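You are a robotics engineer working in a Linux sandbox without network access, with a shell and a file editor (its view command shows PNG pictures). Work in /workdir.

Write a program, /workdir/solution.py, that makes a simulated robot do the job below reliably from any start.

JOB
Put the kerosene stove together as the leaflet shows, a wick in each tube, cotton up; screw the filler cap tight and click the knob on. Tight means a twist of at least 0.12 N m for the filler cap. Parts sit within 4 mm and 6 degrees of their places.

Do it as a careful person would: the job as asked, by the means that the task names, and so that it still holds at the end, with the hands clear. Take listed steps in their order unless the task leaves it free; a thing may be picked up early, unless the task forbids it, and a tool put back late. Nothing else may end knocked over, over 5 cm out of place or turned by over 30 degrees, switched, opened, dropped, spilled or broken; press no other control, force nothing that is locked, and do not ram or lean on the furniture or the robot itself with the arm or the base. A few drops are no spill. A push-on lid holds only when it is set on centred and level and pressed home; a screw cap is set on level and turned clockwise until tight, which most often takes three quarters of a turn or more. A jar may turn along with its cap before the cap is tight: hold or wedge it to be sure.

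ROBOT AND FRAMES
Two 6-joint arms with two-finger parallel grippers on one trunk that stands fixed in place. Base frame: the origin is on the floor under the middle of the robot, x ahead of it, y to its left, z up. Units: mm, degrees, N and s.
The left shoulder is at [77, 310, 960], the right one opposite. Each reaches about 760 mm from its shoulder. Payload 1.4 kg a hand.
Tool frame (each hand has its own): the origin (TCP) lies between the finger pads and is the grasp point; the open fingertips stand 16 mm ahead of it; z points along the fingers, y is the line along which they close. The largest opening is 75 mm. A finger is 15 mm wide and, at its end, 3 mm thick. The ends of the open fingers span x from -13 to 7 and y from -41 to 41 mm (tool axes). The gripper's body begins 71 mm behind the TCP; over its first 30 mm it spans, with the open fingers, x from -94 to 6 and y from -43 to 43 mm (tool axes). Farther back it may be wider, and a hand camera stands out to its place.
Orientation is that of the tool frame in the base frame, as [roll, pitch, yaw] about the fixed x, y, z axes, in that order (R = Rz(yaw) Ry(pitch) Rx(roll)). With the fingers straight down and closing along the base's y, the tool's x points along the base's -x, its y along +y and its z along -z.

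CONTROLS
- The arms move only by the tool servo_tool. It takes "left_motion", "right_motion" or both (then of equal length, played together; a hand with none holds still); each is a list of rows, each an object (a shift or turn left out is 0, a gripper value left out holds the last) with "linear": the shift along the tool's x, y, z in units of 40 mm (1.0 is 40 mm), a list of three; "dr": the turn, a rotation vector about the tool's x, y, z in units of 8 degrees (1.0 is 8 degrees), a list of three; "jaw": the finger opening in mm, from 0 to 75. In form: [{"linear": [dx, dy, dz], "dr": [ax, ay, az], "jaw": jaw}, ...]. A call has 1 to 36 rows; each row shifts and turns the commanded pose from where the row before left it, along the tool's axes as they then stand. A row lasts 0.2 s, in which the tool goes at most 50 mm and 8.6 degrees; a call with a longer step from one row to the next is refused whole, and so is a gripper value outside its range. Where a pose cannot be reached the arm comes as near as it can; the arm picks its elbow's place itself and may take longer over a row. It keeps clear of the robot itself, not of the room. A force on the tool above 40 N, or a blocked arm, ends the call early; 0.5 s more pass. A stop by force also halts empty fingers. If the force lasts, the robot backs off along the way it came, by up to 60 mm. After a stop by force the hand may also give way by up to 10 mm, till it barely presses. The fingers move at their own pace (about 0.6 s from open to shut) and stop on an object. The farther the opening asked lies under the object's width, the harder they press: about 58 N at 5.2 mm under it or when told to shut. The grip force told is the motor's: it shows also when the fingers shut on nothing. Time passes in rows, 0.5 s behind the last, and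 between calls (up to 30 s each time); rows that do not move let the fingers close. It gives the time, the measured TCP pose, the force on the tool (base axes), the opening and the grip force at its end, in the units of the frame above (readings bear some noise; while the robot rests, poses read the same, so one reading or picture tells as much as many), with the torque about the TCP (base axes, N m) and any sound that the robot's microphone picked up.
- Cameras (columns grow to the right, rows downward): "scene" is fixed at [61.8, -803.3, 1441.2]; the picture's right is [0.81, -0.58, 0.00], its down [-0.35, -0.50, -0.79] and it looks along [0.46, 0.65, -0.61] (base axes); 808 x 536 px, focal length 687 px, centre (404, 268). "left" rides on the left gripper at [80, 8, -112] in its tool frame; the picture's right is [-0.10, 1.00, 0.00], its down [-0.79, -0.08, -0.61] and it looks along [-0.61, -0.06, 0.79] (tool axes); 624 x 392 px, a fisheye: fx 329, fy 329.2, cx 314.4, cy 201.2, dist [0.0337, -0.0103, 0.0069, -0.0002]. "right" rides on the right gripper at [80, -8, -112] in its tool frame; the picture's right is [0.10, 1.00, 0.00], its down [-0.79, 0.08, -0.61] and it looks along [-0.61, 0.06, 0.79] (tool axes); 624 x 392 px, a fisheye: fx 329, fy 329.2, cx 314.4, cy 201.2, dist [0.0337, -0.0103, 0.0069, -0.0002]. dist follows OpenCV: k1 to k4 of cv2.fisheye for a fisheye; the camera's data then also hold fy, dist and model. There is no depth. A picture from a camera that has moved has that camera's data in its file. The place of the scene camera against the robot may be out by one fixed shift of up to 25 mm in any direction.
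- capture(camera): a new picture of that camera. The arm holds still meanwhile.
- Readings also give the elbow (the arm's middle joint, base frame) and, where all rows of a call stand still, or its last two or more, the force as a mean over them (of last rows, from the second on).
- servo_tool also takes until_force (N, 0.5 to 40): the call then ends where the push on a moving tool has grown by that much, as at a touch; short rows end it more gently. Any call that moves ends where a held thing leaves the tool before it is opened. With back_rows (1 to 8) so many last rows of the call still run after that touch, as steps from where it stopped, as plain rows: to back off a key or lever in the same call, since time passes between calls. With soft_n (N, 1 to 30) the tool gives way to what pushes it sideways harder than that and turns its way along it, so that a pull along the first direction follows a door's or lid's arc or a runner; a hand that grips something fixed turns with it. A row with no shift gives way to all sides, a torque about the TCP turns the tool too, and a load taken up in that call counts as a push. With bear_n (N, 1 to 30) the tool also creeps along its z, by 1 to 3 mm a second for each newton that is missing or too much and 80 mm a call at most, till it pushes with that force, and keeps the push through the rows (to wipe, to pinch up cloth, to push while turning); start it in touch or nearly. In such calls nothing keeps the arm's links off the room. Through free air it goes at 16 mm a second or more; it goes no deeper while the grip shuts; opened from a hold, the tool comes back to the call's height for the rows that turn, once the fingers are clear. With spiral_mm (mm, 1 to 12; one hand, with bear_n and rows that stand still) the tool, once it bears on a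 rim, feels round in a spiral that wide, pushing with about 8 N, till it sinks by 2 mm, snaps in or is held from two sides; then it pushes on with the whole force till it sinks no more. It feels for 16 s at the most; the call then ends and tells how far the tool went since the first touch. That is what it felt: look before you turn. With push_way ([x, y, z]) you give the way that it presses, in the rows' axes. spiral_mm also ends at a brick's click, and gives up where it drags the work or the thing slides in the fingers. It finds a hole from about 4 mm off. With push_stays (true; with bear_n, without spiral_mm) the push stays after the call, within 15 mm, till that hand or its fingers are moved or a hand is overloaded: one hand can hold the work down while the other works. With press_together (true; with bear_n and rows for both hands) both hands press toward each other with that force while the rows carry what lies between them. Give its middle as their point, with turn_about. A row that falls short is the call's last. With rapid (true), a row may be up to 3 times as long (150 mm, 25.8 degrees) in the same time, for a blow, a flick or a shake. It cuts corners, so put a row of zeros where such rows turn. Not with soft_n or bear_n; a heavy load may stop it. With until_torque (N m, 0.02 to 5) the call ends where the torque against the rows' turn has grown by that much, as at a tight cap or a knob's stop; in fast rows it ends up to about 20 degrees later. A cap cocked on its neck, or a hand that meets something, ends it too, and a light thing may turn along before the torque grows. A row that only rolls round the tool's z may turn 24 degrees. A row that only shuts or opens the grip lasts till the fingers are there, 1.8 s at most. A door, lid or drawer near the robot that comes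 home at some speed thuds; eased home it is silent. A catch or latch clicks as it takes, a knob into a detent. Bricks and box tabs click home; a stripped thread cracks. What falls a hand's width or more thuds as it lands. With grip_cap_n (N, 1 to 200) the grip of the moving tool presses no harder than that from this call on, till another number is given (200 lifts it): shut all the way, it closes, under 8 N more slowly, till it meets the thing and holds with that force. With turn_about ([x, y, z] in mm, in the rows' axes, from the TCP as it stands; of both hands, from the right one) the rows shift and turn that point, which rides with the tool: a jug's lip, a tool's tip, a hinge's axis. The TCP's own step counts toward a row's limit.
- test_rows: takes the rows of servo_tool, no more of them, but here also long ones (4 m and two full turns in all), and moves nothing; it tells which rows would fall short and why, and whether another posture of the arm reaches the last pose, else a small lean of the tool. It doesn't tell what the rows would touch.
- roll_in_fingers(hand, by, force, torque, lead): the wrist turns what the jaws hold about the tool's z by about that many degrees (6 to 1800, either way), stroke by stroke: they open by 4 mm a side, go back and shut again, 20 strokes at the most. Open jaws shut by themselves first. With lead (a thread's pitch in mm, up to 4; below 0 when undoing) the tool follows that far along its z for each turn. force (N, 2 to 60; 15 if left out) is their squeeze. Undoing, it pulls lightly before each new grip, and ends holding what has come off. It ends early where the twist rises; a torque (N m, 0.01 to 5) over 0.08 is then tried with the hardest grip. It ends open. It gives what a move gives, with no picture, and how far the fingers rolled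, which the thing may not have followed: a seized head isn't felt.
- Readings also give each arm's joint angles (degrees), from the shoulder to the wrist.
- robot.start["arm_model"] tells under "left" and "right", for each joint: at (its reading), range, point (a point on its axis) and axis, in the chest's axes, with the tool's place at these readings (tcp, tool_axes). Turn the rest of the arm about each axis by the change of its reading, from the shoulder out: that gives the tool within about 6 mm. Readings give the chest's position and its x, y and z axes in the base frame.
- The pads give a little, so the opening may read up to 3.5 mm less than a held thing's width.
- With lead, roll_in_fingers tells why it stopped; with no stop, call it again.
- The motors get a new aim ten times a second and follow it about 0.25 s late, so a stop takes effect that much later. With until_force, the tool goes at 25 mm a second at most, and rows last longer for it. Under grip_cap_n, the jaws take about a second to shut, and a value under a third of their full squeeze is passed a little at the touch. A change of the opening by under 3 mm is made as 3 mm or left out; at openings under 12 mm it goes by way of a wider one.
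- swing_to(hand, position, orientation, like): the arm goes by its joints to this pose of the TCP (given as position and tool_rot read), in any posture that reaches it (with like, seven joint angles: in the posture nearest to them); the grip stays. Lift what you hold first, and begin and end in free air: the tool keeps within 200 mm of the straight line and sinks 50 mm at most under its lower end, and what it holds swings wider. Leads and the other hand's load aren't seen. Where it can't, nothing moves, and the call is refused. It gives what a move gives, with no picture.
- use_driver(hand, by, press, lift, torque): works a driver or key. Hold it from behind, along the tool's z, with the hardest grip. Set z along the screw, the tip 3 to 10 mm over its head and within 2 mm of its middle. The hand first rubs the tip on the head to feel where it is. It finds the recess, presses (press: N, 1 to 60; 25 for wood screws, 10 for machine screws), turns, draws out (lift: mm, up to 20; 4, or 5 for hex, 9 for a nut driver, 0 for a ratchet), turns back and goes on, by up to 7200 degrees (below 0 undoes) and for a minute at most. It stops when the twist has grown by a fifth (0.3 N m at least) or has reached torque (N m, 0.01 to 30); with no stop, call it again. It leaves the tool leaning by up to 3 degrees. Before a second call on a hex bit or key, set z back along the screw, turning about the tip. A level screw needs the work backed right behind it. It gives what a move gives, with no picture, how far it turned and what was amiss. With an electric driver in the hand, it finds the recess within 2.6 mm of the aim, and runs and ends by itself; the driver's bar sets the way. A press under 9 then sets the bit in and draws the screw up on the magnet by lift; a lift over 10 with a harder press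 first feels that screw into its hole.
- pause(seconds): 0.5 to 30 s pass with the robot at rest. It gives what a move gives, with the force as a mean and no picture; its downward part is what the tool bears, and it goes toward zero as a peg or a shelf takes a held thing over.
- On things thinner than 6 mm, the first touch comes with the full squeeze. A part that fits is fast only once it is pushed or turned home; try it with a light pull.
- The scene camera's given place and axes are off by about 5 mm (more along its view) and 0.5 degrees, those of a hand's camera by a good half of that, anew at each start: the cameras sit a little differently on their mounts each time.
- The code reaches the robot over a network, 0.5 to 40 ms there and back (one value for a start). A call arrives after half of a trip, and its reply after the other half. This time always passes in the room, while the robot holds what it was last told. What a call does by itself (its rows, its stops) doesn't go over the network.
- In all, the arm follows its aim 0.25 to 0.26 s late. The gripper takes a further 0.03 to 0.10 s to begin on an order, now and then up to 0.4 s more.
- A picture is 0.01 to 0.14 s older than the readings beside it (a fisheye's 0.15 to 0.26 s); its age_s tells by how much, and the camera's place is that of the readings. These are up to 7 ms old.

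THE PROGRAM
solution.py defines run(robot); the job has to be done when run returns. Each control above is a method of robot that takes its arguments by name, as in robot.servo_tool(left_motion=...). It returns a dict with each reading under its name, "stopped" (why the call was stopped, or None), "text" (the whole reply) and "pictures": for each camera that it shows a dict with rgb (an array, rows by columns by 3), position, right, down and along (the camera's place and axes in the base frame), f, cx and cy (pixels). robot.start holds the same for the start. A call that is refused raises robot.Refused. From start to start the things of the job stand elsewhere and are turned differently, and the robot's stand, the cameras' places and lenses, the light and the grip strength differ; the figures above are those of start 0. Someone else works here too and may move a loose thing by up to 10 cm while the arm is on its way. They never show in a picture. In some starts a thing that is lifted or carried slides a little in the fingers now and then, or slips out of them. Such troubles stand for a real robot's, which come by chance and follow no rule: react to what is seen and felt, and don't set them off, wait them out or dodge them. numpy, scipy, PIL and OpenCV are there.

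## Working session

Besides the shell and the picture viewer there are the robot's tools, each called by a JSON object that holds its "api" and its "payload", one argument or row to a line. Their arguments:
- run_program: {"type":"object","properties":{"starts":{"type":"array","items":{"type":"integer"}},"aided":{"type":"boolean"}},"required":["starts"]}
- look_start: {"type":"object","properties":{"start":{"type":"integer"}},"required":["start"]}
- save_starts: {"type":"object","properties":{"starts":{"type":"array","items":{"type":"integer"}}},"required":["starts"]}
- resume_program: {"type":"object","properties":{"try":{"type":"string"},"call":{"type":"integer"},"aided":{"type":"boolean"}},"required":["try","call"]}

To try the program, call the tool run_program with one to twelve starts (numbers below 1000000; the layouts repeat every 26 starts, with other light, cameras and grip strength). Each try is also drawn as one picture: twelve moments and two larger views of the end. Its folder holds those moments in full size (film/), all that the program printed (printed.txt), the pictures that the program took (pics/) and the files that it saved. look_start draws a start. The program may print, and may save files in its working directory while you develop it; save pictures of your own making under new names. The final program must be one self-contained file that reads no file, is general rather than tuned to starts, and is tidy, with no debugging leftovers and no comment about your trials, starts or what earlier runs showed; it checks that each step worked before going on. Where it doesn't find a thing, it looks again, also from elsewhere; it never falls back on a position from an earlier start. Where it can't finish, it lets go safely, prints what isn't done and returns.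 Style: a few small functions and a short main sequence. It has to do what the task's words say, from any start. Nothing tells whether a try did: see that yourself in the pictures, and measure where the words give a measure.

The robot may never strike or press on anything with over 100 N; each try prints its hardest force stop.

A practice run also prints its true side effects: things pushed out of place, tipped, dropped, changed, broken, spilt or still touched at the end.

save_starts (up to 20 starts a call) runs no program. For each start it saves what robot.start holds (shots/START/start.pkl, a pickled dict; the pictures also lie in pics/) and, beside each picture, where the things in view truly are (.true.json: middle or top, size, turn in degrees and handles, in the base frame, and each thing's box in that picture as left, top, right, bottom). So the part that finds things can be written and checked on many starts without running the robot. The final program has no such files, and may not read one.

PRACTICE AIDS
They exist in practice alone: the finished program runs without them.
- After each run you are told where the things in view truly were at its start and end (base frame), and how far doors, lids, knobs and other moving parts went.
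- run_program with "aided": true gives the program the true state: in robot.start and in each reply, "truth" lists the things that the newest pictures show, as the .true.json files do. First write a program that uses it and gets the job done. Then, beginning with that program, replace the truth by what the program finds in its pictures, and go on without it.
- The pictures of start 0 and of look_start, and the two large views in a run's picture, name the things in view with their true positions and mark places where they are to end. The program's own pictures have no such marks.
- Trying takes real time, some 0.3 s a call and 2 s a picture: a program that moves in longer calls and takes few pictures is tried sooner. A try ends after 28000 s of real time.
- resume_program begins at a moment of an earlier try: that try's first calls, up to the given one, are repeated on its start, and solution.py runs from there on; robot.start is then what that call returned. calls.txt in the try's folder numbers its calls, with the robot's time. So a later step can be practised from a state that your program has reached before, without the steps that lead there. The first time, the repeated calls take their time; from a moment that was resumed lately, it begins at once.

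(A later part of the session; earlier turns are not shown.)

```bash
cd /workdir && cat src/a_math.py src/b_shapes.py src/c_see.py
```

```text
"""Assembles the kerosene stove: knob, filler cap, wicks, sleeves, spreader, shield, pan support.

Lengths are in mm and angles in degrees. The world frame lies on the work board under the stove.
"""
from itertools import product

import cv2
import numpy as np
from numpy.linalg import inv, norm
from scipy.sparse.csgraph import dijkstra
from scipy.spatial import ConvexHull
from scipy.spatial.transform import Rotation

X, Y, Z = np.eye(3)
RAD = np.pi / 180
BUNCH = 16


class Trouble(Exception):
    """A step did not go as it should."""


# ---------------------------------------------------------------- geometry

def frame(shift=(0, 0, 0), turn=(0, 0, 0)):
    """Rigid transforms from shifts and rotation vectors, which broadcast."""
    shift, turn = np.broadcast_arrays(np.asarray(shift, float), np.asarray(turn, float))
    m = np.tile(np.eye(4), shift.shape[:-1] + (1, 1))
    m[..., :3, :3] = Rotation.from_rotvec(turn.reshape(-1, 3) * RAD).as_matrix().reshape(m[..., :3, :3].shape)
    m[..., :3, 3] = shift
    return m


def spin(axis, angle):
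    return frame(turn=np.multiply.outer(angle, axis))


def twist(v):
    return frame(v[..., :3], v[..., 3:])


def untwist(m):
    return np.r_[m[:3, 3], Rotation.from_matrix(m[:3, :3]).as_rotvec(degrees=True)]


def adjoint(m):
    """Carries a twist from frame m to the frame that m is given in."""
    r = m[:3, :3]
    return np.block([[r, np.cross(m[:3, 3], r.T).T * RAD], [0 * r, r]])


def apply(m, points):
    return points @ np.swapaxes(m[..., :3, :3], -1, -2) + m[..., None, :3, 3]


def unit(v):
    return v / (norm(v, axis=-1, keepdims=True) + 1e-12)


def polar(radius, angle):
    return radius * np.cos(angle * RAD), radius * np.sin(angle * RAD)


def grid(*axes):
    return np.stack(np.meshgrid(*axes, indexing='ij'), -1).reshape(-1, len(axes)).astype(float)


def bunches(points):
    """Points in bunches of near neighbours, each led by its most central one."""
    if len(points) <= BUNCH:
        return np.resize(points[norm(points - points.mean(0), axis=1).argsort()], (1, BUNCH, 3))
    points, half = points[points[:, np.ptp(points, axis=0).argmax()].argsort()], -len(points) // (2 * BUNCH) * -BUNCH
    return np.r_[bunches(points[:half]), bunches(points[half:])]


def pointing(place, yaw, pitch):
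    """Tool pose: fingers down, leant away from the camera's side by pitch, then turned by yaw."""
    return frame(place) @ spin(Z, yaw) @ spin(Y, 180 - np.asarray(pitch, float))


def raised(pose, height):
    return frame(np.multiply.outer(height, Z)) @ pose


def tilt_of(pose):
    return np.arccos(np.clip(pose[..., 2, 2], -1, 1)) / RAD


# ---------------------------------------------------------------- shapes

# Mean and spread of (green - red, yellow - blue, brightness), in log units.
PAINTS = {
    'air': ((-.06, .17, 5.0), (.15, .2, .5)),
    'board': ((-.03, .15, 5.35), (.04, .07, .22)),
    'side': ((-.13, .31, 4.8), (.05, .08, .25)),
    'wood': ((-.26, .45, 4.9), (.1, .13, .28)),
    'cup': ((-.21, .5, 4.6), (.06, .13, .34)),
    'hand': ((-.05, .13, 4.1), (.05, .08, .5)),
    'green': ((.32, .19, 4.4), (.14, .09, .3)),
    'leaf': ((.33, .17, 4.7), (.15, .09, .3)),
    'moss': ((.5, .14, 4.15), (.12, .09, .25)),
    'brass': ((-.26, 1.2, 4.5), (.12, .32, .45)),
    'gilt': ((-.2, 1.1, 4.75), (.13, .4, .45)),
    'bore': ((-.4, 1.55, 3.7), (.1, .45, .4)),
    'red': ((-.95, .62, 4.7), (.28, .2, .32)),
    'hole': ((-1.35, .85, 3.7), (.45, .3, .5)),
    'black': ((-.06, .17, 4.1), (.05, .09, .35)),
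    'steel': ((-.06, .21, 4.75), (.06, .09, .33)),
    'dotted': ((-.08, .24, 4.7), (.06, .1, .33)),
    'inside': ((-.06, .2, 4.35), (.05, .07, .3)),
    'rim': ((-.02, .1, 5.15), (.05, .09, .4)),
    'disc': ((0, .06, 5.2), (.04, .06, .3)),
    'tin': ((-.1, .28, 4.6), (.06, .11, .3)),
    'cotton': ((-.08, .24, 4.95), (.05, .1, .4)),
}
PAINT = {name: k for k, name in enumerate(PAINTS)}
HUE, HUE_SPREAD = np.array(list(PAINTS.values())).transpose(1, 0, 2)
BACKGROUND = [PAINT[name] for name in ('air', 'board', 'side', 'wood')]


def beads(lengths, gap):
    """Evenly spaced fractions along pieces of these lengths, and the piece that each lies on."""
    n = np.round(lengths / gap).astype(int)
    piece = np.repeat(np.arange(len(n)), n)
    return piece, (np.arange(n.sum()) - (np.cumsum(n) - n)[piece] + .5) / n[piece]


class Shape:
    """A body of lathes (x, y, [(radius, z, paint), ...]) and convex blocks (corners, paint)."""

    def __init__(self, lathes=(), blocks=()):
        self.bands = np.reshape([(x, y, a[0], a[1], b[0], b[1] + 1e-3 * (a[1] == b[1]), PAINT[a[2]])
                                 for x, y, line in lathes for a, b in zip(line, line[1:])], (-1, 7))
        self.rings = np.reshape([(x, y, *v[:2]) for x, y, line in lathes for v in line], (-1, 4))
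        self.tubes = [(x, y, *np.sort([v[:2] for v in line], 0)[[0, -1]].T) for x, y, line in lathes]
        self.blocks, edges = [], []
        for corners, paint in blocks:
            hull = ConvexHull(corners)
            faces = hull.equations
            self.blocks.append((np.unique(faces.round(5), axis=0), PAINT[paint]))
            edges += [hull.points[np.delete(hull.simplices[i], k)] for (i, k), j in np.ndenumerate(hull.neighbors)
                      if j > i and faces[i, :3] @ faces[j, :3] < .99]
        self.edges = np.reshape(edges, (-1, 2, 3))
        points = self.outline(1e4 * X, 4)[0]
        self.middle = (points.min(0) + points.max(0)) / 2
        self.radius = norm(points - self.middle, axis=1).max() + 2

    def outline(self, eye, gap):
        """Points and tangents on the edges, and on the silhouettes as seen from the eye."""
        x, y, r0, z0, r1, z1, _ = self.bands.T
        cos = (r0 + (eye[2] - z0) * (r1 - r0) / (z1 - z0)) / np.hypot(eye[0] - x, eye[1] - y)
        lines = [self.edges]
        for side in (1, -1):
            a = np.arctan2(eye[1] - y, eye[0] - x) + side * np.arccos(np.clip(cos, -1, 1))
            ends = [np.c_[x + r * np.cos(a), y + r * np.sin(a), z] for r, z in ((r0, z0), (r1, z1))]
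            lines.append(np.stack(ends, 1)[abs(cos) < 1])
        lines = np.concatenate(lines)
        span = lines[:, 1] - lines[:, 0]
        i, t = beads(norm(span, axis=1), gap)
        j, a = beads(2 * np.pi * self.rings[:, 2], gap)
        (x, y, r, z), (c, s) = self.rings[j].T, polar(1, 360 * a)
        return (np.r_[lines[i, 0] + t[:, None] * span[i], np.c_[x + r * c, y + r * s, z]],
                np.r_[unit(span[i]), np.c_[-s, c, 0 * a]])

    def cast(self, eye, rays):
        """Distance along each ray from the eye to the body, and the paint that it meets."""
        x, y, r0, z0, r1, z1, paints = self.bands.T[..., None]
        dx, dy, dz = rays.T
        slope = (r1 - r0) / (z1 - z0)
        x, y, r = eye[0] - x, eye[1] - y, r0 + slope * (eye[2] - z0)
        a, b = dx * dx + dy * dy - (slope * dz) ** 2, x * dx + y * dy - r * slope * dz
        disc = b * b - a * (x * x + y * y - r * r)
        hits, paints = [], [*paints[:, 0]] * 2
        for side in (1, -1):
            t = (side * np.sqrt(abs(disc)) - b) / a
            z = eye[2] + t * dz
            hits += [*np.where((disc > 0) & (t > 0) & ((z - z0) * (z - z1) <= 0), t, np.inf)]
        for faces, paint in self.blocks:
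            along = faces[:, :3] @ rays.T + 1e-12
            t = -(faces[:, :3] @ eye + faces[:, 3])[:, None] / along
            enter, leave = np.where(along < 0, t, -np.inf).max(0), np.where(along > 0, t, np.inf).min(0)
            hits.append(np.where((enter < leave) & (enter > 0), enter, np.inf))
            paints.append(paint)
        return np.min(hits, 0), np.array(paints, int)[np.argmin(hits, 0)]

    def distance(self, points):
        """How far points lie outside the body, on the safe side."""
        gaps = [(faces[:, :3] @ points.T + faces[:, 3:]).max(0) for faces, _ in self.blocks]
        for x, y, (r0, r1), (z0, z1) in self.tubes:
            r, z = np.hypot(points[:, 0] - x, points[:, 1] - y), points[:, 2]
            dr, dz = np.maximum(r - r1, r0 - r if r0 else -r1), np.maximum(z0 - z, z - z1)
            gaps.append(np.where((dr > 0) & (dz > 0), np.hypot(dr, dz), np.maximum(dr, dz)))
        return np.min(gaps, 0)

    def skin(self, gap):
        """Points all over the surface."""
        eyes = 1e4 * np.c_[(*polar(1, np.arange(0, 180, 15)), np.zeros(12))]
        points = [self.outline(eye, gap)[0] for eye in eyes]
        for faces, _ in self.blocks:
            own = points[0][(points[0] @ faces[:, :3].T + faces[:, 3]).max(1) < .1]
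            cloud = grid(*[np.arange(a, b + 1, gap) for a, b in zip(own.min(0), own.max(0))])
            points.append(cloud[abs((cloud @ faces[:, :3].T + faces[:, 3]).max(1) + gap / 2) <= gap / 2 + .1])
        points = np.concatenate(points)
        return points[np.unique((points / gap * 1.5).round(), axis=0, return_index=True)[1]]


def pipe(x, y, outer, inner, z0, z1, paint, lip=None, bore=None):
    return x, y, [(outer, z0, paint), (outer, z1, lip or paint), (inner, z1, bore or paint),
                  (inner, z0, lip or paint), (outer, z0, paint)]


def finger(side):
    cuts = [grid((back, 6.4), (side * inner, side * outer), (z,)) for z, back, inner, outer in
            ((15.9, -6, 0, 2.8), (-10.6, -27.7, .5, 7.5), (-49.6, -65, 3.8, 23.7), (-66, -90, 3.8, 23.7))]
    return Shape(blocks=[(np.r_[a, b], 'hand') for a, b in zip(cuts, cuts[1:])])


TABLE_EDGE, TABLE_TOP = -245, -12
PAN_FLOOR, NECK_SHOULDER, TUBE_TOP, POST_SHOULDER = 75.5, 84.2, 103.2, 195.2
TUBES = [polar(40, 22.5 + 45 * k) for k in range(8)]
POSTS = [polar(90, 120 * k) for k in range(3)]
CUPS = [(-160, 69 + 38 * k) for k in range(8)]
NECK, PIN = polar(94.1, 162), polar(122.3, 207)

STOVE = Shape(
    [(0, 0, [(110, 0, 'green'), (115, 5, 'green'), (115, 45.7, 'green'), (105.8, 56.4, 'green'), (0, 62, '')]),
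     (0, 0, [(0, 69.6, 'steel'), (74.8, 69.6, 'steel'), (74.8, PAN_FLOOR, 'steel'), (0, PAN_FLOOR, '')]),
     pipe(0, 0, 74.8, 72.3, PAN_FLOOR, 83, 'steel', 'rim'),
     (*NECK, [(11.5, 56, 'steel'), (11.5, 84.2, 'steel'), (9.85, 84.2, 'brass'), (9.85, 94.4, 'brass'),
              (7.6, 94.4, 'inside'), (0, 94.4, '')]),
     (*PIN, [(3.3, 66, 'steel'), (3.3, 79, 'steel'), (0, 79, '')])]
    + [pipe(*at, 7.9, 5.85, PAN_FLOOR, TUBE_TOP, 'brass', bore='bore') for at in TUBES]
    + [(*at, [(6.1, 56, 'green'), (6.1, POST_SHOULDER, 'green'), (3.5, POST_SHOULDER, 'steel'),
              (3.5, 203, 'steel'), (1.5, 207, 'steel'), (0, 207, '')]) for at in POSTS],
    [(apply(spin(Z, 207), grid((50, 130.6), (-5, 5), (63, 66))), 'steel')])
BOARD = Shape([pipe(*at, 9.7, 6.5, 0, 14, 'cup') for at in CUPS],
              [(grid((-215, 125), (-420, 420), (-.02, 0)), 'board'),
               (grid((-215, 125), (-420, 420), (TABLE_TOP, -.02)), 'side')])
TABLE = Shape(blocks=[(grid((TABLE_EDGE, 400), (-900, 900), (-60, TABLE_TOP)), 'wood')])
LEAFLET = Shape(blocks=[(grid((160, 400), (-100, 520), (TABLE_TOP, 260)), 'air')])
STAND = Shape([(60, y, [(65, 856, 'hand'), (65, 1100, 'hand'), (0, 1100, '')]) for y in (300, -300)],
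              [(grid((-95, 162), (-425, 425), (700, 856)), 'hand')])
FINGERS = {side: finger(side) for side in (1, -1)}
HAND = Shape([(-44, 0, [(0, -205, 'hand'), (32, -205, 'hand'), (32, -100, '')])],
             [(grid((-94, 10), (-46, 46), (-102, -65)), 'hand'), (grid((-98, -70), (-18, 18), (-138, -102)), 'hand'),
              (grid((-15, 80), (-12, 12), (-133, -114)), 'hand')])
CAMERA = Shape(blocks=[(grid((-15, 15), (-15, 15), (-28, 2)), 'hand')])
LIMBS = [Shape([(0, 0, [(0, -30, 'hand'), (42, -30, 'hand'), (42, end, 'hand'), (0, end, '')])])
         for end in (300, 290, 105, 105)]

WICK = Shape([(0, 0, [(0, 0, 'tin'), (3.5, 0, 'tin'), (5, 2, 'tin'), (5, 28, 'cotton'), (4.6, 29, 'cotton'),
                      (4.6, 51.5, 'cotton'), (0, 52, '')])])
KNOB = Shape([(0, 0, [(0, 14, 'hole'), (4.3, 14, 'hole'), (4.3, 0, 'red'), (10.7, 0, 'red'), (10.8, 16, 'red'),
                      (11.3, 22, 'red'), (8.5, 28, 'red'), (0, 28, '')])])
CAP = Shape([(0, 0, [(0, 14, 'bore'), (11, 14, 'bore'), (11, 0, 'brass'), (15.1, 0, 'brass'), (15.1, 15, 'brass'),
                     (13.6, 18, 'gilt'), (0, 18, '')])])
INNER = Shape([pipe(0, 0, 29.7, 27.8, 0, 88, 'dotted', 'rim', 'inside')])
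OUTER = Shape([pipe(0, 0, 52, 50.2, 0, 96, 'dotted', 'rim', 'inside')])
SHIELD = Shape([pipe(0, 0, 69.1, 67.1, 0, 112, 'green', 'leaf', 'moss')])
SPREADER = Shape([(0, 0, [(0, 0, 'inside'), (26.5, 0, 'inside'), (26.5, 8, 'inside'), (33, 8, 'disc'),
                          (33, 10, 'disc'), (7, 13.5, '')]),
                  (0, 0, [(7, 13.5, 'steel'), (7, 25.5, 'steel'), (5.5, 28, 'disc'), (0, 28, '')])])
SUPPORT = Shape([pipe(0, 0, 103, 98.5, 0, 11, 'black')] + [pipe(*at, 8.4, 4.5, 0, 11.5, 'black') for at in POSTS],
                [(apply(spin(Z, a), grid((38.6, 102), (-1.7, 1.7), (4, 25))), 'black') for a in range(30, 360, 60)])


# ---------------------------------------------------------------- pictures

class Picture:
    """A picture from a hand's fisheye camera."""

    def __init__(self, data, camera):
        self.camera = camera
        self.rgb = data['rgb'].astype(np.float32)
        red, green, blue = np.log(self.rgb + 8).transpose(2, 0, 1)
        self.hue = np.dstack([green - red, (red + green) / 2 - blue, (red + green + blue) / 3])
        strokes = np.uint8([np.eye(11), np.eye(11)[::-1], np.eye(11)[[5] * 11], np.eye(11)[[5] * 11].T])
        around = np.min([cv2.morphologyEx(green, cv2.MORPH_CLOSE, stroke) for stroke in strokes], 0)
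        self.looks = np.dstack([self.hue, cv2.GaussianBlur(np.float32(around - green > .25), (0, 0), 5)])
        self.focal, self.centre = np.array([data['f'], data['fy']]), np.array([data['cx'], data['cy']])
        self.lens = np.r_[data['dist'][::-1], 1]

    def project(self, points):
        r = norm(points[..., :2], axis=-1, keepdims=True) + 1e-9
        angle = np.arctan2(r, points[..., 2:])
        return self.centre + self.focal * points[..., :2] / r * angle * np.polyval(self.lens, angle ** 2)

    def rays(self, pixels):
        xy = (pixels - self.centre) / self.focal
        angle = bent = norm(xy, axis=-1, keepdims=True) + 1e-9
        for _ in range(5):
            angle = bent / np.polyval(self.lens, angle ** 2)
        return np.concatenate([xy / bent * np.sin(angle), np.cos(angle)], -1)

    def holds(self, pixels):
        half = np.array(self.rgb.shape[1::-1]) / 2
        return (abs(pixels - half) < half - 4).all(-1)


def sample(image, pixels):
    flat = np.float32(pixels).reshape(-1, 2)
    rows = np.resize(flat, (len(flat) // 1024 + 1, 1024, 2))
    values = cv2.remap(image, rows, None, cv2.INTER_LINEAR, borderMode=cv2.BORDER_REPLICATE)
    return values.reshape(-1, image.shape[2])[:len(flat)].reshape(*pixels.shape[:-1], image.shape[2])


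def likeness(looks, paint):
    """The log-likelihood that a paint shows this hue and this density of dark dots."""
    misses = 4 * np.log1p(((looks[..., :3] - HUE[paint]) / HUE_SPREAD[paint]) ** 2 / 7) + np.log(HUE_SPREAD[paint])
    return (paint == PAINT['dotted']) * np.minimum(200 * looks[..., 3] - 4, 5) - misses.sum(-1)


def cast(view, rays):
    """Depth and paint along rays, for a view {thing: its pose in the camera's frame}."""
    depth, paint = np.full(len(rays), np.inf), np.zeros(len(rays), int)
    for thing, pose in view.items():
        middle = apply(pose, thing.shape.middle)[0]
        k = np.flatnonzero(middle @ middle - np.maximum(rays @ middle, 0) ** 2 < thing.shape.radius ** 2)
        if len(k):
            d, p = thing.shape.cast(inv(pose)[:3, 3], rays[k] @ pose[:3, :3])
            paint[k], depth[k] = np.where(d < depth[k], p, paint[k]), np.minimum(d, depth[k])
    return depth, paint


class Contour:
    """The visible paint borders of some things, and how they shift when these things move."""

    def __init__(self, picture, view, things, spacing):
        pieces = []
        for k, thing in enumerate(things):
            pose, eye = view[thing], inv(view[thing])[:3, 3]
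            own, tangent = thing.shape.outline(eye, .7 * spacing * max(norm(eye), 120) / picture.focal[0])
            moves = np.concatenate([np.broadcast_to(np.eye(3), (len(own), 3, 3)),
                                    np.cross(np.eye(3), own[:, None]) * RAD], 1)
            pieces.append((np.full(len(own), k), apply(pose, own), tangent @ pose[:3, :3].T, moves @ pose[:3, :3].T))
        owner, points, tangent, moves = map(np.concatenate, zip(*pieces))
        pixels, depth = picture.project(points), norm(points, axis=1)
        along = picture.project(points + .1 * tangent) - pixels
        normal = unit(along)[:, ::-1] * (1, -1)
        run = np.cumsum(np.minimum(norm(np.diff(pixels, axis=0, prepend=0), axis=1) / spacing, 1)) // 1
        k = np.flatnonzero((points[:, 2] > 10) & picture.holds(pixels) & (np.diff(run, prepend=0) > 0))
        k = k[cast(view, unit(points[k]))[0] > depth[k] - 1]
        beside = np.concatenate([pixels[k] + step * normal[k] for step in (.4, 1.8, -.4, -1.8)])
        a, far_a, b, far_b = cast(view, picture.rays(beside))[1].reshape(4, -1)
        k, a, b = k[a != b], far_a[a != b], far_b[a != b]
        self.picture, self.owner, self.pixels, self.normal = picture, owner[k], pixels[k], normal[k]
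        self.shift = (picture.project(points[k, None] + .01 * moves[k]) - pixels[k, None]) / .01
        weight = (HUE[a] - HUE[b]) / (HUE_SPREAD[a] ** 2 + HUE_SPREAD[b] ** 2)
        contrast = (weight * (HUE[a] - HUE[b])).sum(1)
        self.weight, self.clear = weight / (contrast[:, None] + 1e-9), contrast > 1.5

    def search(self, shift, x, rng):
        """Cross-entropy search for the unknowns x, of unit prior, that lay the contour on the picture."""
        k = rng.permutation(np.flatnonzero(self.clear))[:400]
        if len(k) < 8:
            return x
        gain, ways = np.linalg.svd(shift[k].transpose(0, 2, 1).reshape(-1, len(x)), full_matrices=False)[1:]
        ways = ways[:max(1, min(6, (gain > np.sqrt(len(k))).sum()))]
        shift, mean, cov = ways @ shift[k], np.zeros(len(ways)), 1.5 * np.eye(len(ways))
        for blur in (3, 2.6, 2.2, 1.8, 1.4):
            hue = cv2.GaussianBlur(self.picture.hue, (0, 0), blur)
            tries = np.r_[[mean], rng.multivariate_normal(mean, cov, 400)]
            pixels, step = self.pixels[k] + np.einsum('nj,kji->nki', tries, shift), 1.3 * blur * self.normal[k]
            match = ((sample(hue, pixels + step) - sample(hue, pixels - step)) * self.weight[k]).sum(2)
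            best = tries[np.argsort(.002 * (tries ** 2).sum(1) - np.clip(match, -.3, .7).mean(1))[:25]]
            mean, cov = best[:8].mean(0), np.cov(best.T) + .15 * cov
        return x + mean @ ways

    def edges(self, reach):
        """Offsets along each normal, and how much an edge at each looks like the expected one."""
        steps = np.arange(-reach - 3, reach + 3.1, .5)
        pixels = self.pixels[:, None] + steps[:, None] * self.normal[:, None]
        along = self.normal[:, None, ::-1] * (1, -1)
        rgb, hue = (sum(sample(image, pixels + k * along) for k in (-1, 0, 1)) / 3
                    for image in (self.picture.rgb, self.picture.hue))
        slope = norm(rgb[:, 8:-2] + rgb[:, 7:-3] + rgb[:, 6:-4] - rgb[:, 4:-6] - rgb[:, 3:-7] - rgb[:, 2:-8], axis=2)
        low, mid, high = slope[:, :-2], slope[:, 1:-1], slope[:, 2:]
        match = ((hue[:, 11:-1] - hue[:, 1:-11]) * self.weight[:, None]).sum(2)
        match = np.where(self.clear[:, None], np.clip(2 * match - .2, 0, 1), .6)
        offsets = steps[6:-6] + np.clip(.25 * (high - low) / np.maximum(2 * mid - low - high, 1e-6), -1, 1)
        return offsets, ((mid >= low) & (mid > high)) * match * mid ** 2 / (mid ** 2 + 45 ** 2)

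    def refine(self, shift, x, reach):
        """Draws the contour onto nearby edges; gives the unknowns x and their covariance.

        One more unknown allows for glare and blur, which make a thing look stouter or slimmer."""
        offsets, strength = self.edges(reach)
        outward = np.sign(((self.pixels - self.pixels.sum(0) / max(len(offsets), 1)) * self.normal).sum(1))
        gain, x, step = np.c_[(shift * self.normal[:, None]).sum(2), .6 * outward], np.r_[x, 0], np.zeros(len(x) + 1)
        for width in np.linspace(reach / 2, reach / 6 + .35, 5):
            pull = strength * np.exp(-.5 * ((offsets - (gain @ step)[:, None]) / width) ** 2)
            aim, self.found = (pull * offsets).sum(1) / (pull.sum(1) + 1e-9), pull.sum(1) / (pull.sum(1) + .15)
            weight = self.found / (2.25 + width ** 2)
            cov = inv(gain.T @ (gain * weight[:, None]) + np.eye(len(x)))
            step = cov @ (gain.T @ (weight * aim) - x)
        return (x + step)[:-1], cov[:-1, :-1]
```

```bash
cd /workdir && cat src/d_world.py src/e_arm.py
```

```text
# ---------------------------------------------------------------- what is known of the room

class Thing:
    """A rigid body, posed in the frame of whatever carries it. While it is not found, its pose is None.

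    The arms keep farther from it by its berth."""

    def __init__(self, world, shape, pose=None, carrier=None, spreads=np.zeros(6), berth=0):
        self.world, self.shape, self.pose, self.carrier, self.berth = world, shape, pose, carrier, berth
        self.slot = world.reserve(spreads)
        world.things.append(self)

    def place(self, change=None):
        """Its pose in the world, were the world's state changed so."""
        pose = self.pose if change is None else self.pose @ twist(change[self.slot])
        return self.carrier.place(change) @ pose if self.carrier else pose

    def gain(self):
        """How it moves in the world as the state changes."""
        rows = self.carrier.gain() if self.carrier else np.zeros((6, len(self.world.state)))
        rows[:, self.slot] += adjoint(self.place())
        return rows

    def middle(self):
        return apply(self.place(), self.shape.middle)[0]

    def put(self, pose, spreads=0, carrier=None):
        """Forgets what was known of the thing and sets it down anew."""
        self.pose, self.carrier = pose, carrier
        self.world.cov[self.slot], self.world.cov[:, self.slot] = 0, 0
        if pose is not None:
            self.loosen(spreads)

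    def loosen(self, spreads):
        """Allows for a shift and turn in the carrier's axes, about the pads that hold it or its middle."""
        pivot = PAD * Z if isinstance(self.carrier, Arm) else apply(self.pose, self.shape.middle)[0]
        root = adjoint(inv(self.pose) @ frame(pivot)) * spreads
        self.world.cov[self.slot, self.slot] += root @ root.T


class World:
    """A Kalman filter over the poses of all things, the robot's stand and the errors of its arms."""

    def __init__(self):
        self.state, self.cov = np.zeros(0), np.zeros((0, 0))
        self.things, self.arms, self.mover, self.clicked = [], [], None, False
        self.rng = np.random.default_rng(0)
        self.stand, self.stove = Thing(self, STAND, berth=12), Thing(self, STOVE)
        self.board, self.table, self.leaflet = (Thing(self, shape, frame()) for shape in (BOARD, TABLE, LEAFLET))

    def reserve(self, spreads):
        n, k = len(self.state), len(spreads)
        self.state, self.cov = np.pad(self.state, (0, k)), np.pad(self.cov, (0, k))
        self.cov[n:, n:] = np.diag(np.square(spreads))
        return slice(n, n + k)

    def found(self, skip=()):
        return [thing for thing in self.things if thing.pose is not None and thing not in skip]

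    def moving(self):
        return [thing for arm in self.arms for thing in arm.body]

    def view(self, camera, change=None):
        """Poses in the camera's frame, were the state changed so."""
        to_camera = inv(camera.place(change))
        return {thing: to_camera @ thing.place(change) for thing in self.found((camera,))}

    def match(self, picture, things, search=True):
        """Fits the things' outlines to the picture. Gives the fitted contour; nothing is learnt yet."""
        eye = picture.camera.gain()
        rows = np.concatenate([adjoint(inv(thing.place())) @ (thing.gain() - eye) for thing in things])
        sizes, ways = np.linalg.eigh(rows @ self.cov @ rows.T)
        gain = self.cov @ rows.T @ (ways[:, sizes > 1e-6] / np.sqrt(sizes[sizes > 1e-6]))
        moves, x = (rows @ gain).reshape(len(things), 6, -1), np.zeros(gain.shape[1])
        for reach in (None, 7, 4, 2)[not search:]:
            contour = Contour(picture, self.view(picture.camera, gain @ x), things, 3 if reach else 4)
            shift = moves[contour.owner].transpose(0, 2, 1) @ contour.shift
            if reach:
                x, cov = contour.refine(shift, x, reach)
            else:
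                x = contour.search(shift, x, self.rng)
        contour.change, contour.learnt = gain @ x, gain @ (np.eye(len(x)) - cov) @ gain.T
        contour.quality, contour.surprise = contour.found.sum() / (np.where(contour.clear, 1, .7).sum() + 3), x @ x
        return contour

    def learn(self, contour):
        self.state, self.cov = self.state + contour.change, self.cov - contour.learnt
        for thing in self.found():
            thing.pose = thing.pose @ twist(self.state[thing.slot])
            self.state[thing.slot] = 0

    def see(self, pictures, things, jolt=None):
        """Learns where the things are, and gives how well each picture shows them.

        The first thing may have been jolted by such spreads; that is believed only on good evidence."""
        before, outcomes = (self.state, self.cov, [thing.pose for thing in self.things]), []
        for doubt in (0, .12)[:1 if jolt is None else 2]:
            self.recall(*before)
            things[0].loosen(jolt if doubt else 0)
            contours = []
            for picture in pictures:
                contours.append(self.match(picture, things))
                if contours[-1].quality > .35:
                    self.learn(contours[-1])
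            worth = np.mean([contour.quality - .01 * contour.surprise for contour in contours]) - doubt
            outcomes.append((worth, contours, (self.state, self.cov, [thing.pose for thing in self.things])))
        _, contours, after = max(outcomes, key=lambda outcome: outcome[0])
        self.recall(*after)
        return [contour.quality for contour in contours]

    def recall(self, state, cov, poses):
        self.state, self.cov = state.copy(), cov.copy()
        for thing, pose in zip(self.things, poses):
            thing.pose = pose

    def clearance(self, points, radii=0, skip=(), easy=()):
        """The least gap, up to FAR, round each set of bunches of balls. Easy things may be passed closely."""
        gaps, radii = np.full(len(points), FAR), np.broadcast_to(radii, points.shape[1])
        reach = norm(points - points[:, :, :1], axis=3).max(2)
        for thing in self.found(skip):
            away = norm(points[:, :, 0] - thing.middle(), axis=2) - thing.shape.radius - thing.berth
            i, j = np.nonzero(away - reach - radii < gaps[:, None])
            scale, margin = (4, 2) if thing in easy else (1, thing.berth)
            for count in (1, BUNCH):
                own = apply(inv(thing.place()), points[i, j, :count].reshape(-1, 3))
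                gap = thing.shape.distance(own).reshape(-1, count).min(1) - radii[j] - margin
                np.minimum.at(gaps, i, gap * scale)
                i, j = np.array([i, j])[:, (gap - reach[i, j]) * scale < gaps[i]]
        return gaps


# ---------------------------------------------------------------- arms

LINKS = ((0, 0, 0), (20, 0, 0), (0, 0, 264), (245, 0, 60), (74, 0, 0), (0, 0, 0))
AXES = np.array([Z, Y, Y, Y, Z, X])
FLANGE = frame((166.4, 0, -44), 90 * Y)
LIMITS = np.array([(-140, -88, -66, -88, -88, -118), (140, 118, 85, 88, 88, 118)])
LEVERS = np.array([7, 7, 6, 4, 3, 2])  # mm that the hand moves for a degree of each joint
STIFFNESS = np.array([80, 80, 80, 10, 10, 10]) * 1000 * RAD  # N mm a degree
FRICTION = .28  # degrees by which a joint trails its command
SHAKE = FRICTION * np.array([2, -2, 1.7, -1.7, 1.4, -1.4, 1, -1, .6, -.6, 0])
PARKED = 35, -15, 5, 82, 0, 0
WAVES = 30
PAD = 7  # the pads' middle lies this far ahead of the TCP
OPEN = 75
FAR = 50.
FINGER_SKIN = bunches(np.r_[FINGERS[1].skin(9), [p for p in FINGERS[1].skin(4) if p[2] > -8]]).reshape(-1, 3)


class Arm:
    """One arm with its gripper and camera. Its joints' errors are learnt from the pictures."""

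    def __init__(self, robot, world, side):
        self.robot, self.world, self.side = robot, world, side
        model = robot.start['arm_model'][side]['point']
        self.root = frame(np.add(robot.start['chest position'], (*model[0][:2], model[1][2])))
        self.waves, self.phases = world.rng.normal(0, 1 / 55, (6, WAVES)), world.rng.uniform(0, 7, WAVES)
        self.slot = world.reserve(np.tile(np.r_[.15, 1.3, np.full(WAVES, .7 * np.sqrt(2 / WAVES))], 6))
        self.camera = Thing(world, CAMERA, None, self, (1.5, 1.5, 3, .2, .2, .2))
        self.fingers = [Thing(world, FINGERS[k], None, self) for k in (1, -1)]
        self.limbs = [Thing(world, shape, None, world.stand) for shape in LIMBS]
        self.body = [self.camera, *self.fingers, *self.limbs, Thing(world, HAND, frame(), self)]
        for thing in self.body:
            thing.berth = 15
        self.read(robot.start)
        self.order, self.jaw, self.load, self.sag = self.reading, OPEN, None, 0
        data = robot.start['pictures'][side]
        mount = frame(data['position'])
        mount[:3, :3] = np.c_[data['right'], data['down'], data['along']]
        self.camera.pose = twist(untwist(inv(self.reading) @ mount))
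        self.skin = bunches(np.r_[HAND.skin(12), apply(self.camera.pose, CAMERA.skin(10))])
        world.mover = self

    def other(self):
        return self.world.arms[self is self.world.arms[0]]

    def read(self, reply):
        turn = Rotation.from_euler('xyz', reply[self.side + '_tool_rot'], degrees=True)
        self.reading = frame(reply[self.side + '_position'], turn.as_rotvec(degrees=True))
        self.reply, self.width, self.joints = reply, reply[self.side + '_gripper_width'], self.solve(self.reading)
        self.fingers[0].pose, self.fingers[1].pose = frame(np.outer((.5, -.5), self.width * Y))
        for limb, joint, slant in zip(self.limbs, self.chain(self.joints)[1:], (0, np.arctan2(245, 60) / RAD, 90, 0)):
            limb.pose = joint @ spin(Y, slant)

    def chain(self, joints):
        """Frames of the six joints and of the tool, in the robot's frame."""
        frames = [self.root]
        for link, axis, angle in zip(LINKS, AXES, np.moveaxis(joints, -1, 0)):
            frames.append(frames[-1] @ frame(link, np.multiply.outer(angle, axis)))
        return np.array(np.broadcast_arrays(*frames[1:], frames[-1] @ FLANGE))

    def solve(self, pose):
        """Joint angles for poses in the robot's frame; out of reach, the elbow comes out straight."""
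        wrist = inv(self.root) @ pose @ inv(FLANGE)
        x, y, z = np.moveaxis(wrist[..., :3, 3], -1, 0)
        swing = np.arctan2(y, x) / RAD
        m = spin(Z, -swing) @ wrist
        dip = np.arctan2(-m[..., 2, 0], m[..., 0, 0])
        out, up = np.hypot(x, y) - 74 * np.cos(dip) - 20, z + 74 * np.sin(dip)
        upper, fore = 264, np.hypot(245, 60)
        bend = np.arccos(np.clip((out ** 2 + up ** 2 - upper ** 2 - fore ** 2) / (2 * upper * fore), -1, 1))
        lift = np.arctan2(out, up) - np.arctan2(fore * np.sin(bend), upper + fore * np.cos(bend))
        elbow = bend - np.arctan2(245, 60)
        return np.stack([swing * RAD, lift, elbow, dip - lift - elbow, np.arcsin(np.clip(m[..., 1, 0], -1, 1)),
                         np.arctan2(-m[..., 1, 2], m[..., 1, 1])], -1) / RAD

    def error_terms(self, joints):
        """Each joint's error is a passing part, a fixed one and smooth waves over the posture."""
        waves = np.cos(joints @ self.waves + self.phases)
        return np.concatenate([np.ones(waves.shape[:-1] + (2,)), waves], -1)

    def error(self, joints, change=None):
        weights = self.world.state[self.slot] + (0 if change is None else change[self.slot])
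        return self.error_terms(joints) @ weights.reshape(6, -1).T

    def frames(self, joints, change=None):
        """Where the joints and the tool truly are in the world at these readings."""
        return self.world.stand.place(change) @ self.chain(joints + self.error(joints, change))

    def place(self, change=None):
        return self.frames(self.joints, change)[-1]

    def gain(self):
        rows = self.world.stand.gain()
        moves = np.array([adjoint(f)[:, 3:] @ axis for f, axis in zip(self.frames(self.joints), AXES)])
        rows[:, self.slot] = np.kron(moves.T, self.error_terms(self.joints))
        return rows

    def joints_for(self, pose):
        """The joint readings at which the tool truly has these poses in the world."""
        true = self.solve(inv(self.world.stand.pose) @ pose)
        return true - self.error(true - self.error(true))

    def slack(self, joints):
        return np.minimum(joints - LIMITS[0], LIMITS[1] - joints).min(-1)

    def clearance(self, joints, jaw, load=None, skip=(), easy=()):
        """The least gap around the arm, its hand and the bunched points of a load, at each posture."""
        frames = self.frames(joints)
        links = [frames[k, :, :3, 3] * (1 - t) + frames[k + 1, :, :3, 3] * t
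                 for k, count in ((2, BUNCH - 5), (3, 4)) for t in np.linspace(0, 1, count)]
        points = [np.stack(links, 1), apply(frames[4], 65 * Z[None]), apply(frames[-1], self.skin.reshape(-1, 3))]
        points += [apply(frames[-1] @ frame(np.multiply.outer(jaw / 2, side * Y)), FINGER_SKIN * (1, side, 1))
                   for side in (1, -1)]
        points += [] if load is None else [apply(frames[-1], load.reshape(-1, 3))]
        points = np.concatenate(points, 1).reshape(len(joints), -1, BUNCH, 3)
        radii = np.r_[42, [1] * len(self.skin), [0] * (points.shape[1] - len(self.skin) - 1)]
        return self.world.clearance(points, radii, [*self.body, self.load, *skip], easy)

    def bend(self, joints, push=0):
        """How far the command must lead the soft joints to bear the load and to press straight down."""
        frames = self.chain(joints)
        axes, origins = np.einsum('j...ik,jk->...ji', frames[:-1, ..., :3, :3], AXES), frames[:-1, ..., :3, 3]
        forces = [(PAD * Z, -push)]
        if self.load:
            forces.append((apply(self.load.pose, self.load.shape.middle)[0], self.load.weight))
        return sum((np.cross(apply(frames[-1], at[None]) - np.moveaxis(origins, 0, -2), Z) * axes).sum(-1)
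                   * np.asarray(force)[..., None] for at, force in forces) / STIFFNESS

    def send(self, joints, rest=2, **options):
        """Commands postures, one a row."""
        poses = [self.order, *self.chain(np.reshape(joints, (-1, 6)))[-1]]
        steps = [untwist(inv(a) @ b) for a, b in zip(poses, poses[1:])]
        steps = [row for step in steps for row in split(step)] + [np.zeros(6)] * rest
        rows = [{'linear': (s[:3] / 40).tolist(), 'dr': (s[3:] / 8).tolist(), 'jaw': float(self.jaw)} for s in steps]
        for k in range(0, len(rows), 36):
            before = self.joints
            self.read(self.robot.servo_tool(**{self.side + '_motion': rows[k:k + 36]}, **options))
            self.drift(abs(self.joints - before))
            self.world.clicked |= any(sound in self.reply['text'] for sound in ('snap', 'click'))
            if self.reply['stopped'] or 'short by' in self.reply['text']:
                self.order, self.sag = self.reading, 0
                raise Trouble(f'the {self.side} arm was stopped: {self.reply["stopped"] or "out of reach"}')
        self.order = poses[-1]

    def drift(self, travel):
        """Lets the passing part of each joint's error fade and be renewed as the joints move."""
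        world, k = self.world, np.arange(self.slot.start, self.slot.stop, WAVES + 2)
        keep = np.exp(-.03 - travel / 3 - travel.sum() / 100)
        world.state[k] *= keep
        world.cov[k] *= keep[:, None]
        world.cov[:, k] *= keep
        world.cov[k, k] += .15 ** 2 * (1 - keep ** 2)

    def route(self, goal, margin=18):
        """A chain of postures to the goal that keeps clear of everything, by two random trees that meet."""
        ends, rng = np.array([self.joints, goal]), self.world.rng
        load = self.load and bunches(apply(self.load.pose, self.load.shape.skin(8)))
        room = self.clearance(ends, self.jaw, load) - 1.5

        def clear(a, b):
            joints = np.linspace(a, b, int(norm((b - a) * LEVERS) / 12) + 2)
            need = np.minimum(margin, (room + .05 * norm((joints[:, None] - ends) * LEVERS, axis=2)).min(1))
            return all((self.clearance(joints[k], self.jaw, load) >= need[k]).all()
                       for k in (np.s_[::-5], np.s_[:]))
        trees = [[ends[0]]], [[ends[1]]]
        for k in range(2000):
            own, other = trees[k % 2], trees[1 - k % 2]
            branch, size = own[rng.integers(len(own))], rng.uniform(.3, 1) * min(120 + 3 * k, 200)
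            if k:
                pose = self.chain(branch[-1] + (other[0][0] - branch[-1]) * rng.uniform(0, .8) ** 3)[-1]
                node = self.solve(frame(rng.normal((-.2, 0, .8), .2 + min(k, 80) / 200) * size) @ pose
                                  @ frame(turn=rng.normal(0, min(k, 80) / 1000, 3) * size))
                if self.slack(node) < 2 or not clear(branch[-1], node):
                    continue
                branch = branch + [node]
                own.append(branch)
            rest = min(other, key=lambda way: norm((way[-1] - branch[-1]) * LEVERS))
            if clear(branch[-1], rest[-1]):
                nodes = (branch + rest[::-1])[::1 - k % 2 * 2]
                for i in range(len(nodes)):
                    del nodes[i + 1:next((j for j in range(len(nodes) - 1, i + 1, -1) if clear(nodes[i], nodes[j])), 0)]
                return nodes
        raise Trouble(f'no clear way for the {self.side} arm')

    def travel(self, pose):
        """Goes to a pose round everything that is known, easing at each corner of the way."""
        corners, joints, self.world.mover = self.route(self.joints_for(pose)), [], self
        for a, b in zip(corners, corners[1:]):
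            ends = self.chain(np.linspace(a, b, 9))[-1]
            steps = np.abs([untwist(inv(p) @ q) for p, q in zip(ends, ends[1:])])
            n = int(12 * max(norm(steps[:, :3], axis=1).max() / (22 if self.load else 38),
                             norm(steps[:, 3:], axis=1).max() / 7)) + 1
            t = np.arange(1, n + 1)[:, None] / n
            joints += [*a + (b - a) * t * t * (3 - 2 * t)]
        self.glide(np.array(joints))

    def glide(self, joints, push=0, **options):
        """Runs through postures, allowing for the joints' give and friction."""
        way = np.tanh(np.diff(joints, axis=0, prepend=[self.joints]) / .03)
        self.send(joints + self.bend(joints, push) + self.sag + FRICTION * way, **options)

    def slide(self, pose, speed=10, **options):
        """Goes straight to a nearby pose."""
        step = untwist(inv(self.place()) @ pose)
        n = int(max(norm(step[:3]) / speed, norm(step[3:]) / 5)) + 1
        self.glide(self.joints_for(self.place() @ twist(np.arange(1, n + 1)[:, None] / n * step)), **options)

    def settle(self, pose, within=.8):
        """Shakes the joints through their friction onto a pose that is already near."""
        goal = self.joints_for(pose)
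        for k in range(4):
            if norm((self.place() - pose)[:3, 3] * (1, 1, .3)) < within:
                break
            self.sag = np.clip(self.sag + .5 * (k > 0) * (goal - self.joints), -1.2, 1.2)
            self.send(goal + self.bend(goal) + self.sag + np.outer(SHAKE, np.sign(goal - self.joints)))

    def grip(self, jaw, force=200):
        self.jaw = jaw
        self.send([], rest=6, grip_cap_n=force)

    def pose_at(self, posture):
        """The tool's pose for a posture of the left arm, which the right one mirrors."""
        return self.frames(np.multiply(posture, (np.sign(self.root[1, 3]), 1, 1, 1, 1, 1)))[-1]

    def park(self):
        if norm((self.place() - self.pose_at(PARKED))[:3, 3]) > 40:
            self.travel(self.pose_at(PARKED))

    def look(self):
        return Picture(self.robot.capture(camera=self.side)['pictures'][self.side], self.camera)

    def glance(self):
        """Takes a picture, and learns from it where the hand and the stove are."""
        world, picture = self.world, self.look()
        world.stove.loosen((.2, .2, 0, 0, 0, .1))
        world.see([picture], [world.stove, world.board], (8, 8, 0, 0, 0, 4))
        return picture


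def split(step):
    """A step as equal rows that are short enough for the servo."""
    n = int(max(norm(step[:3]) / 48, norm(step[3:]) / 8.3)) + 1
    ends = twist(np.arange(n + 1)[:, None] / n * step)
    return [untwist(inv(a) @ b) for a, b in zip(ends, ends[1:])]
```

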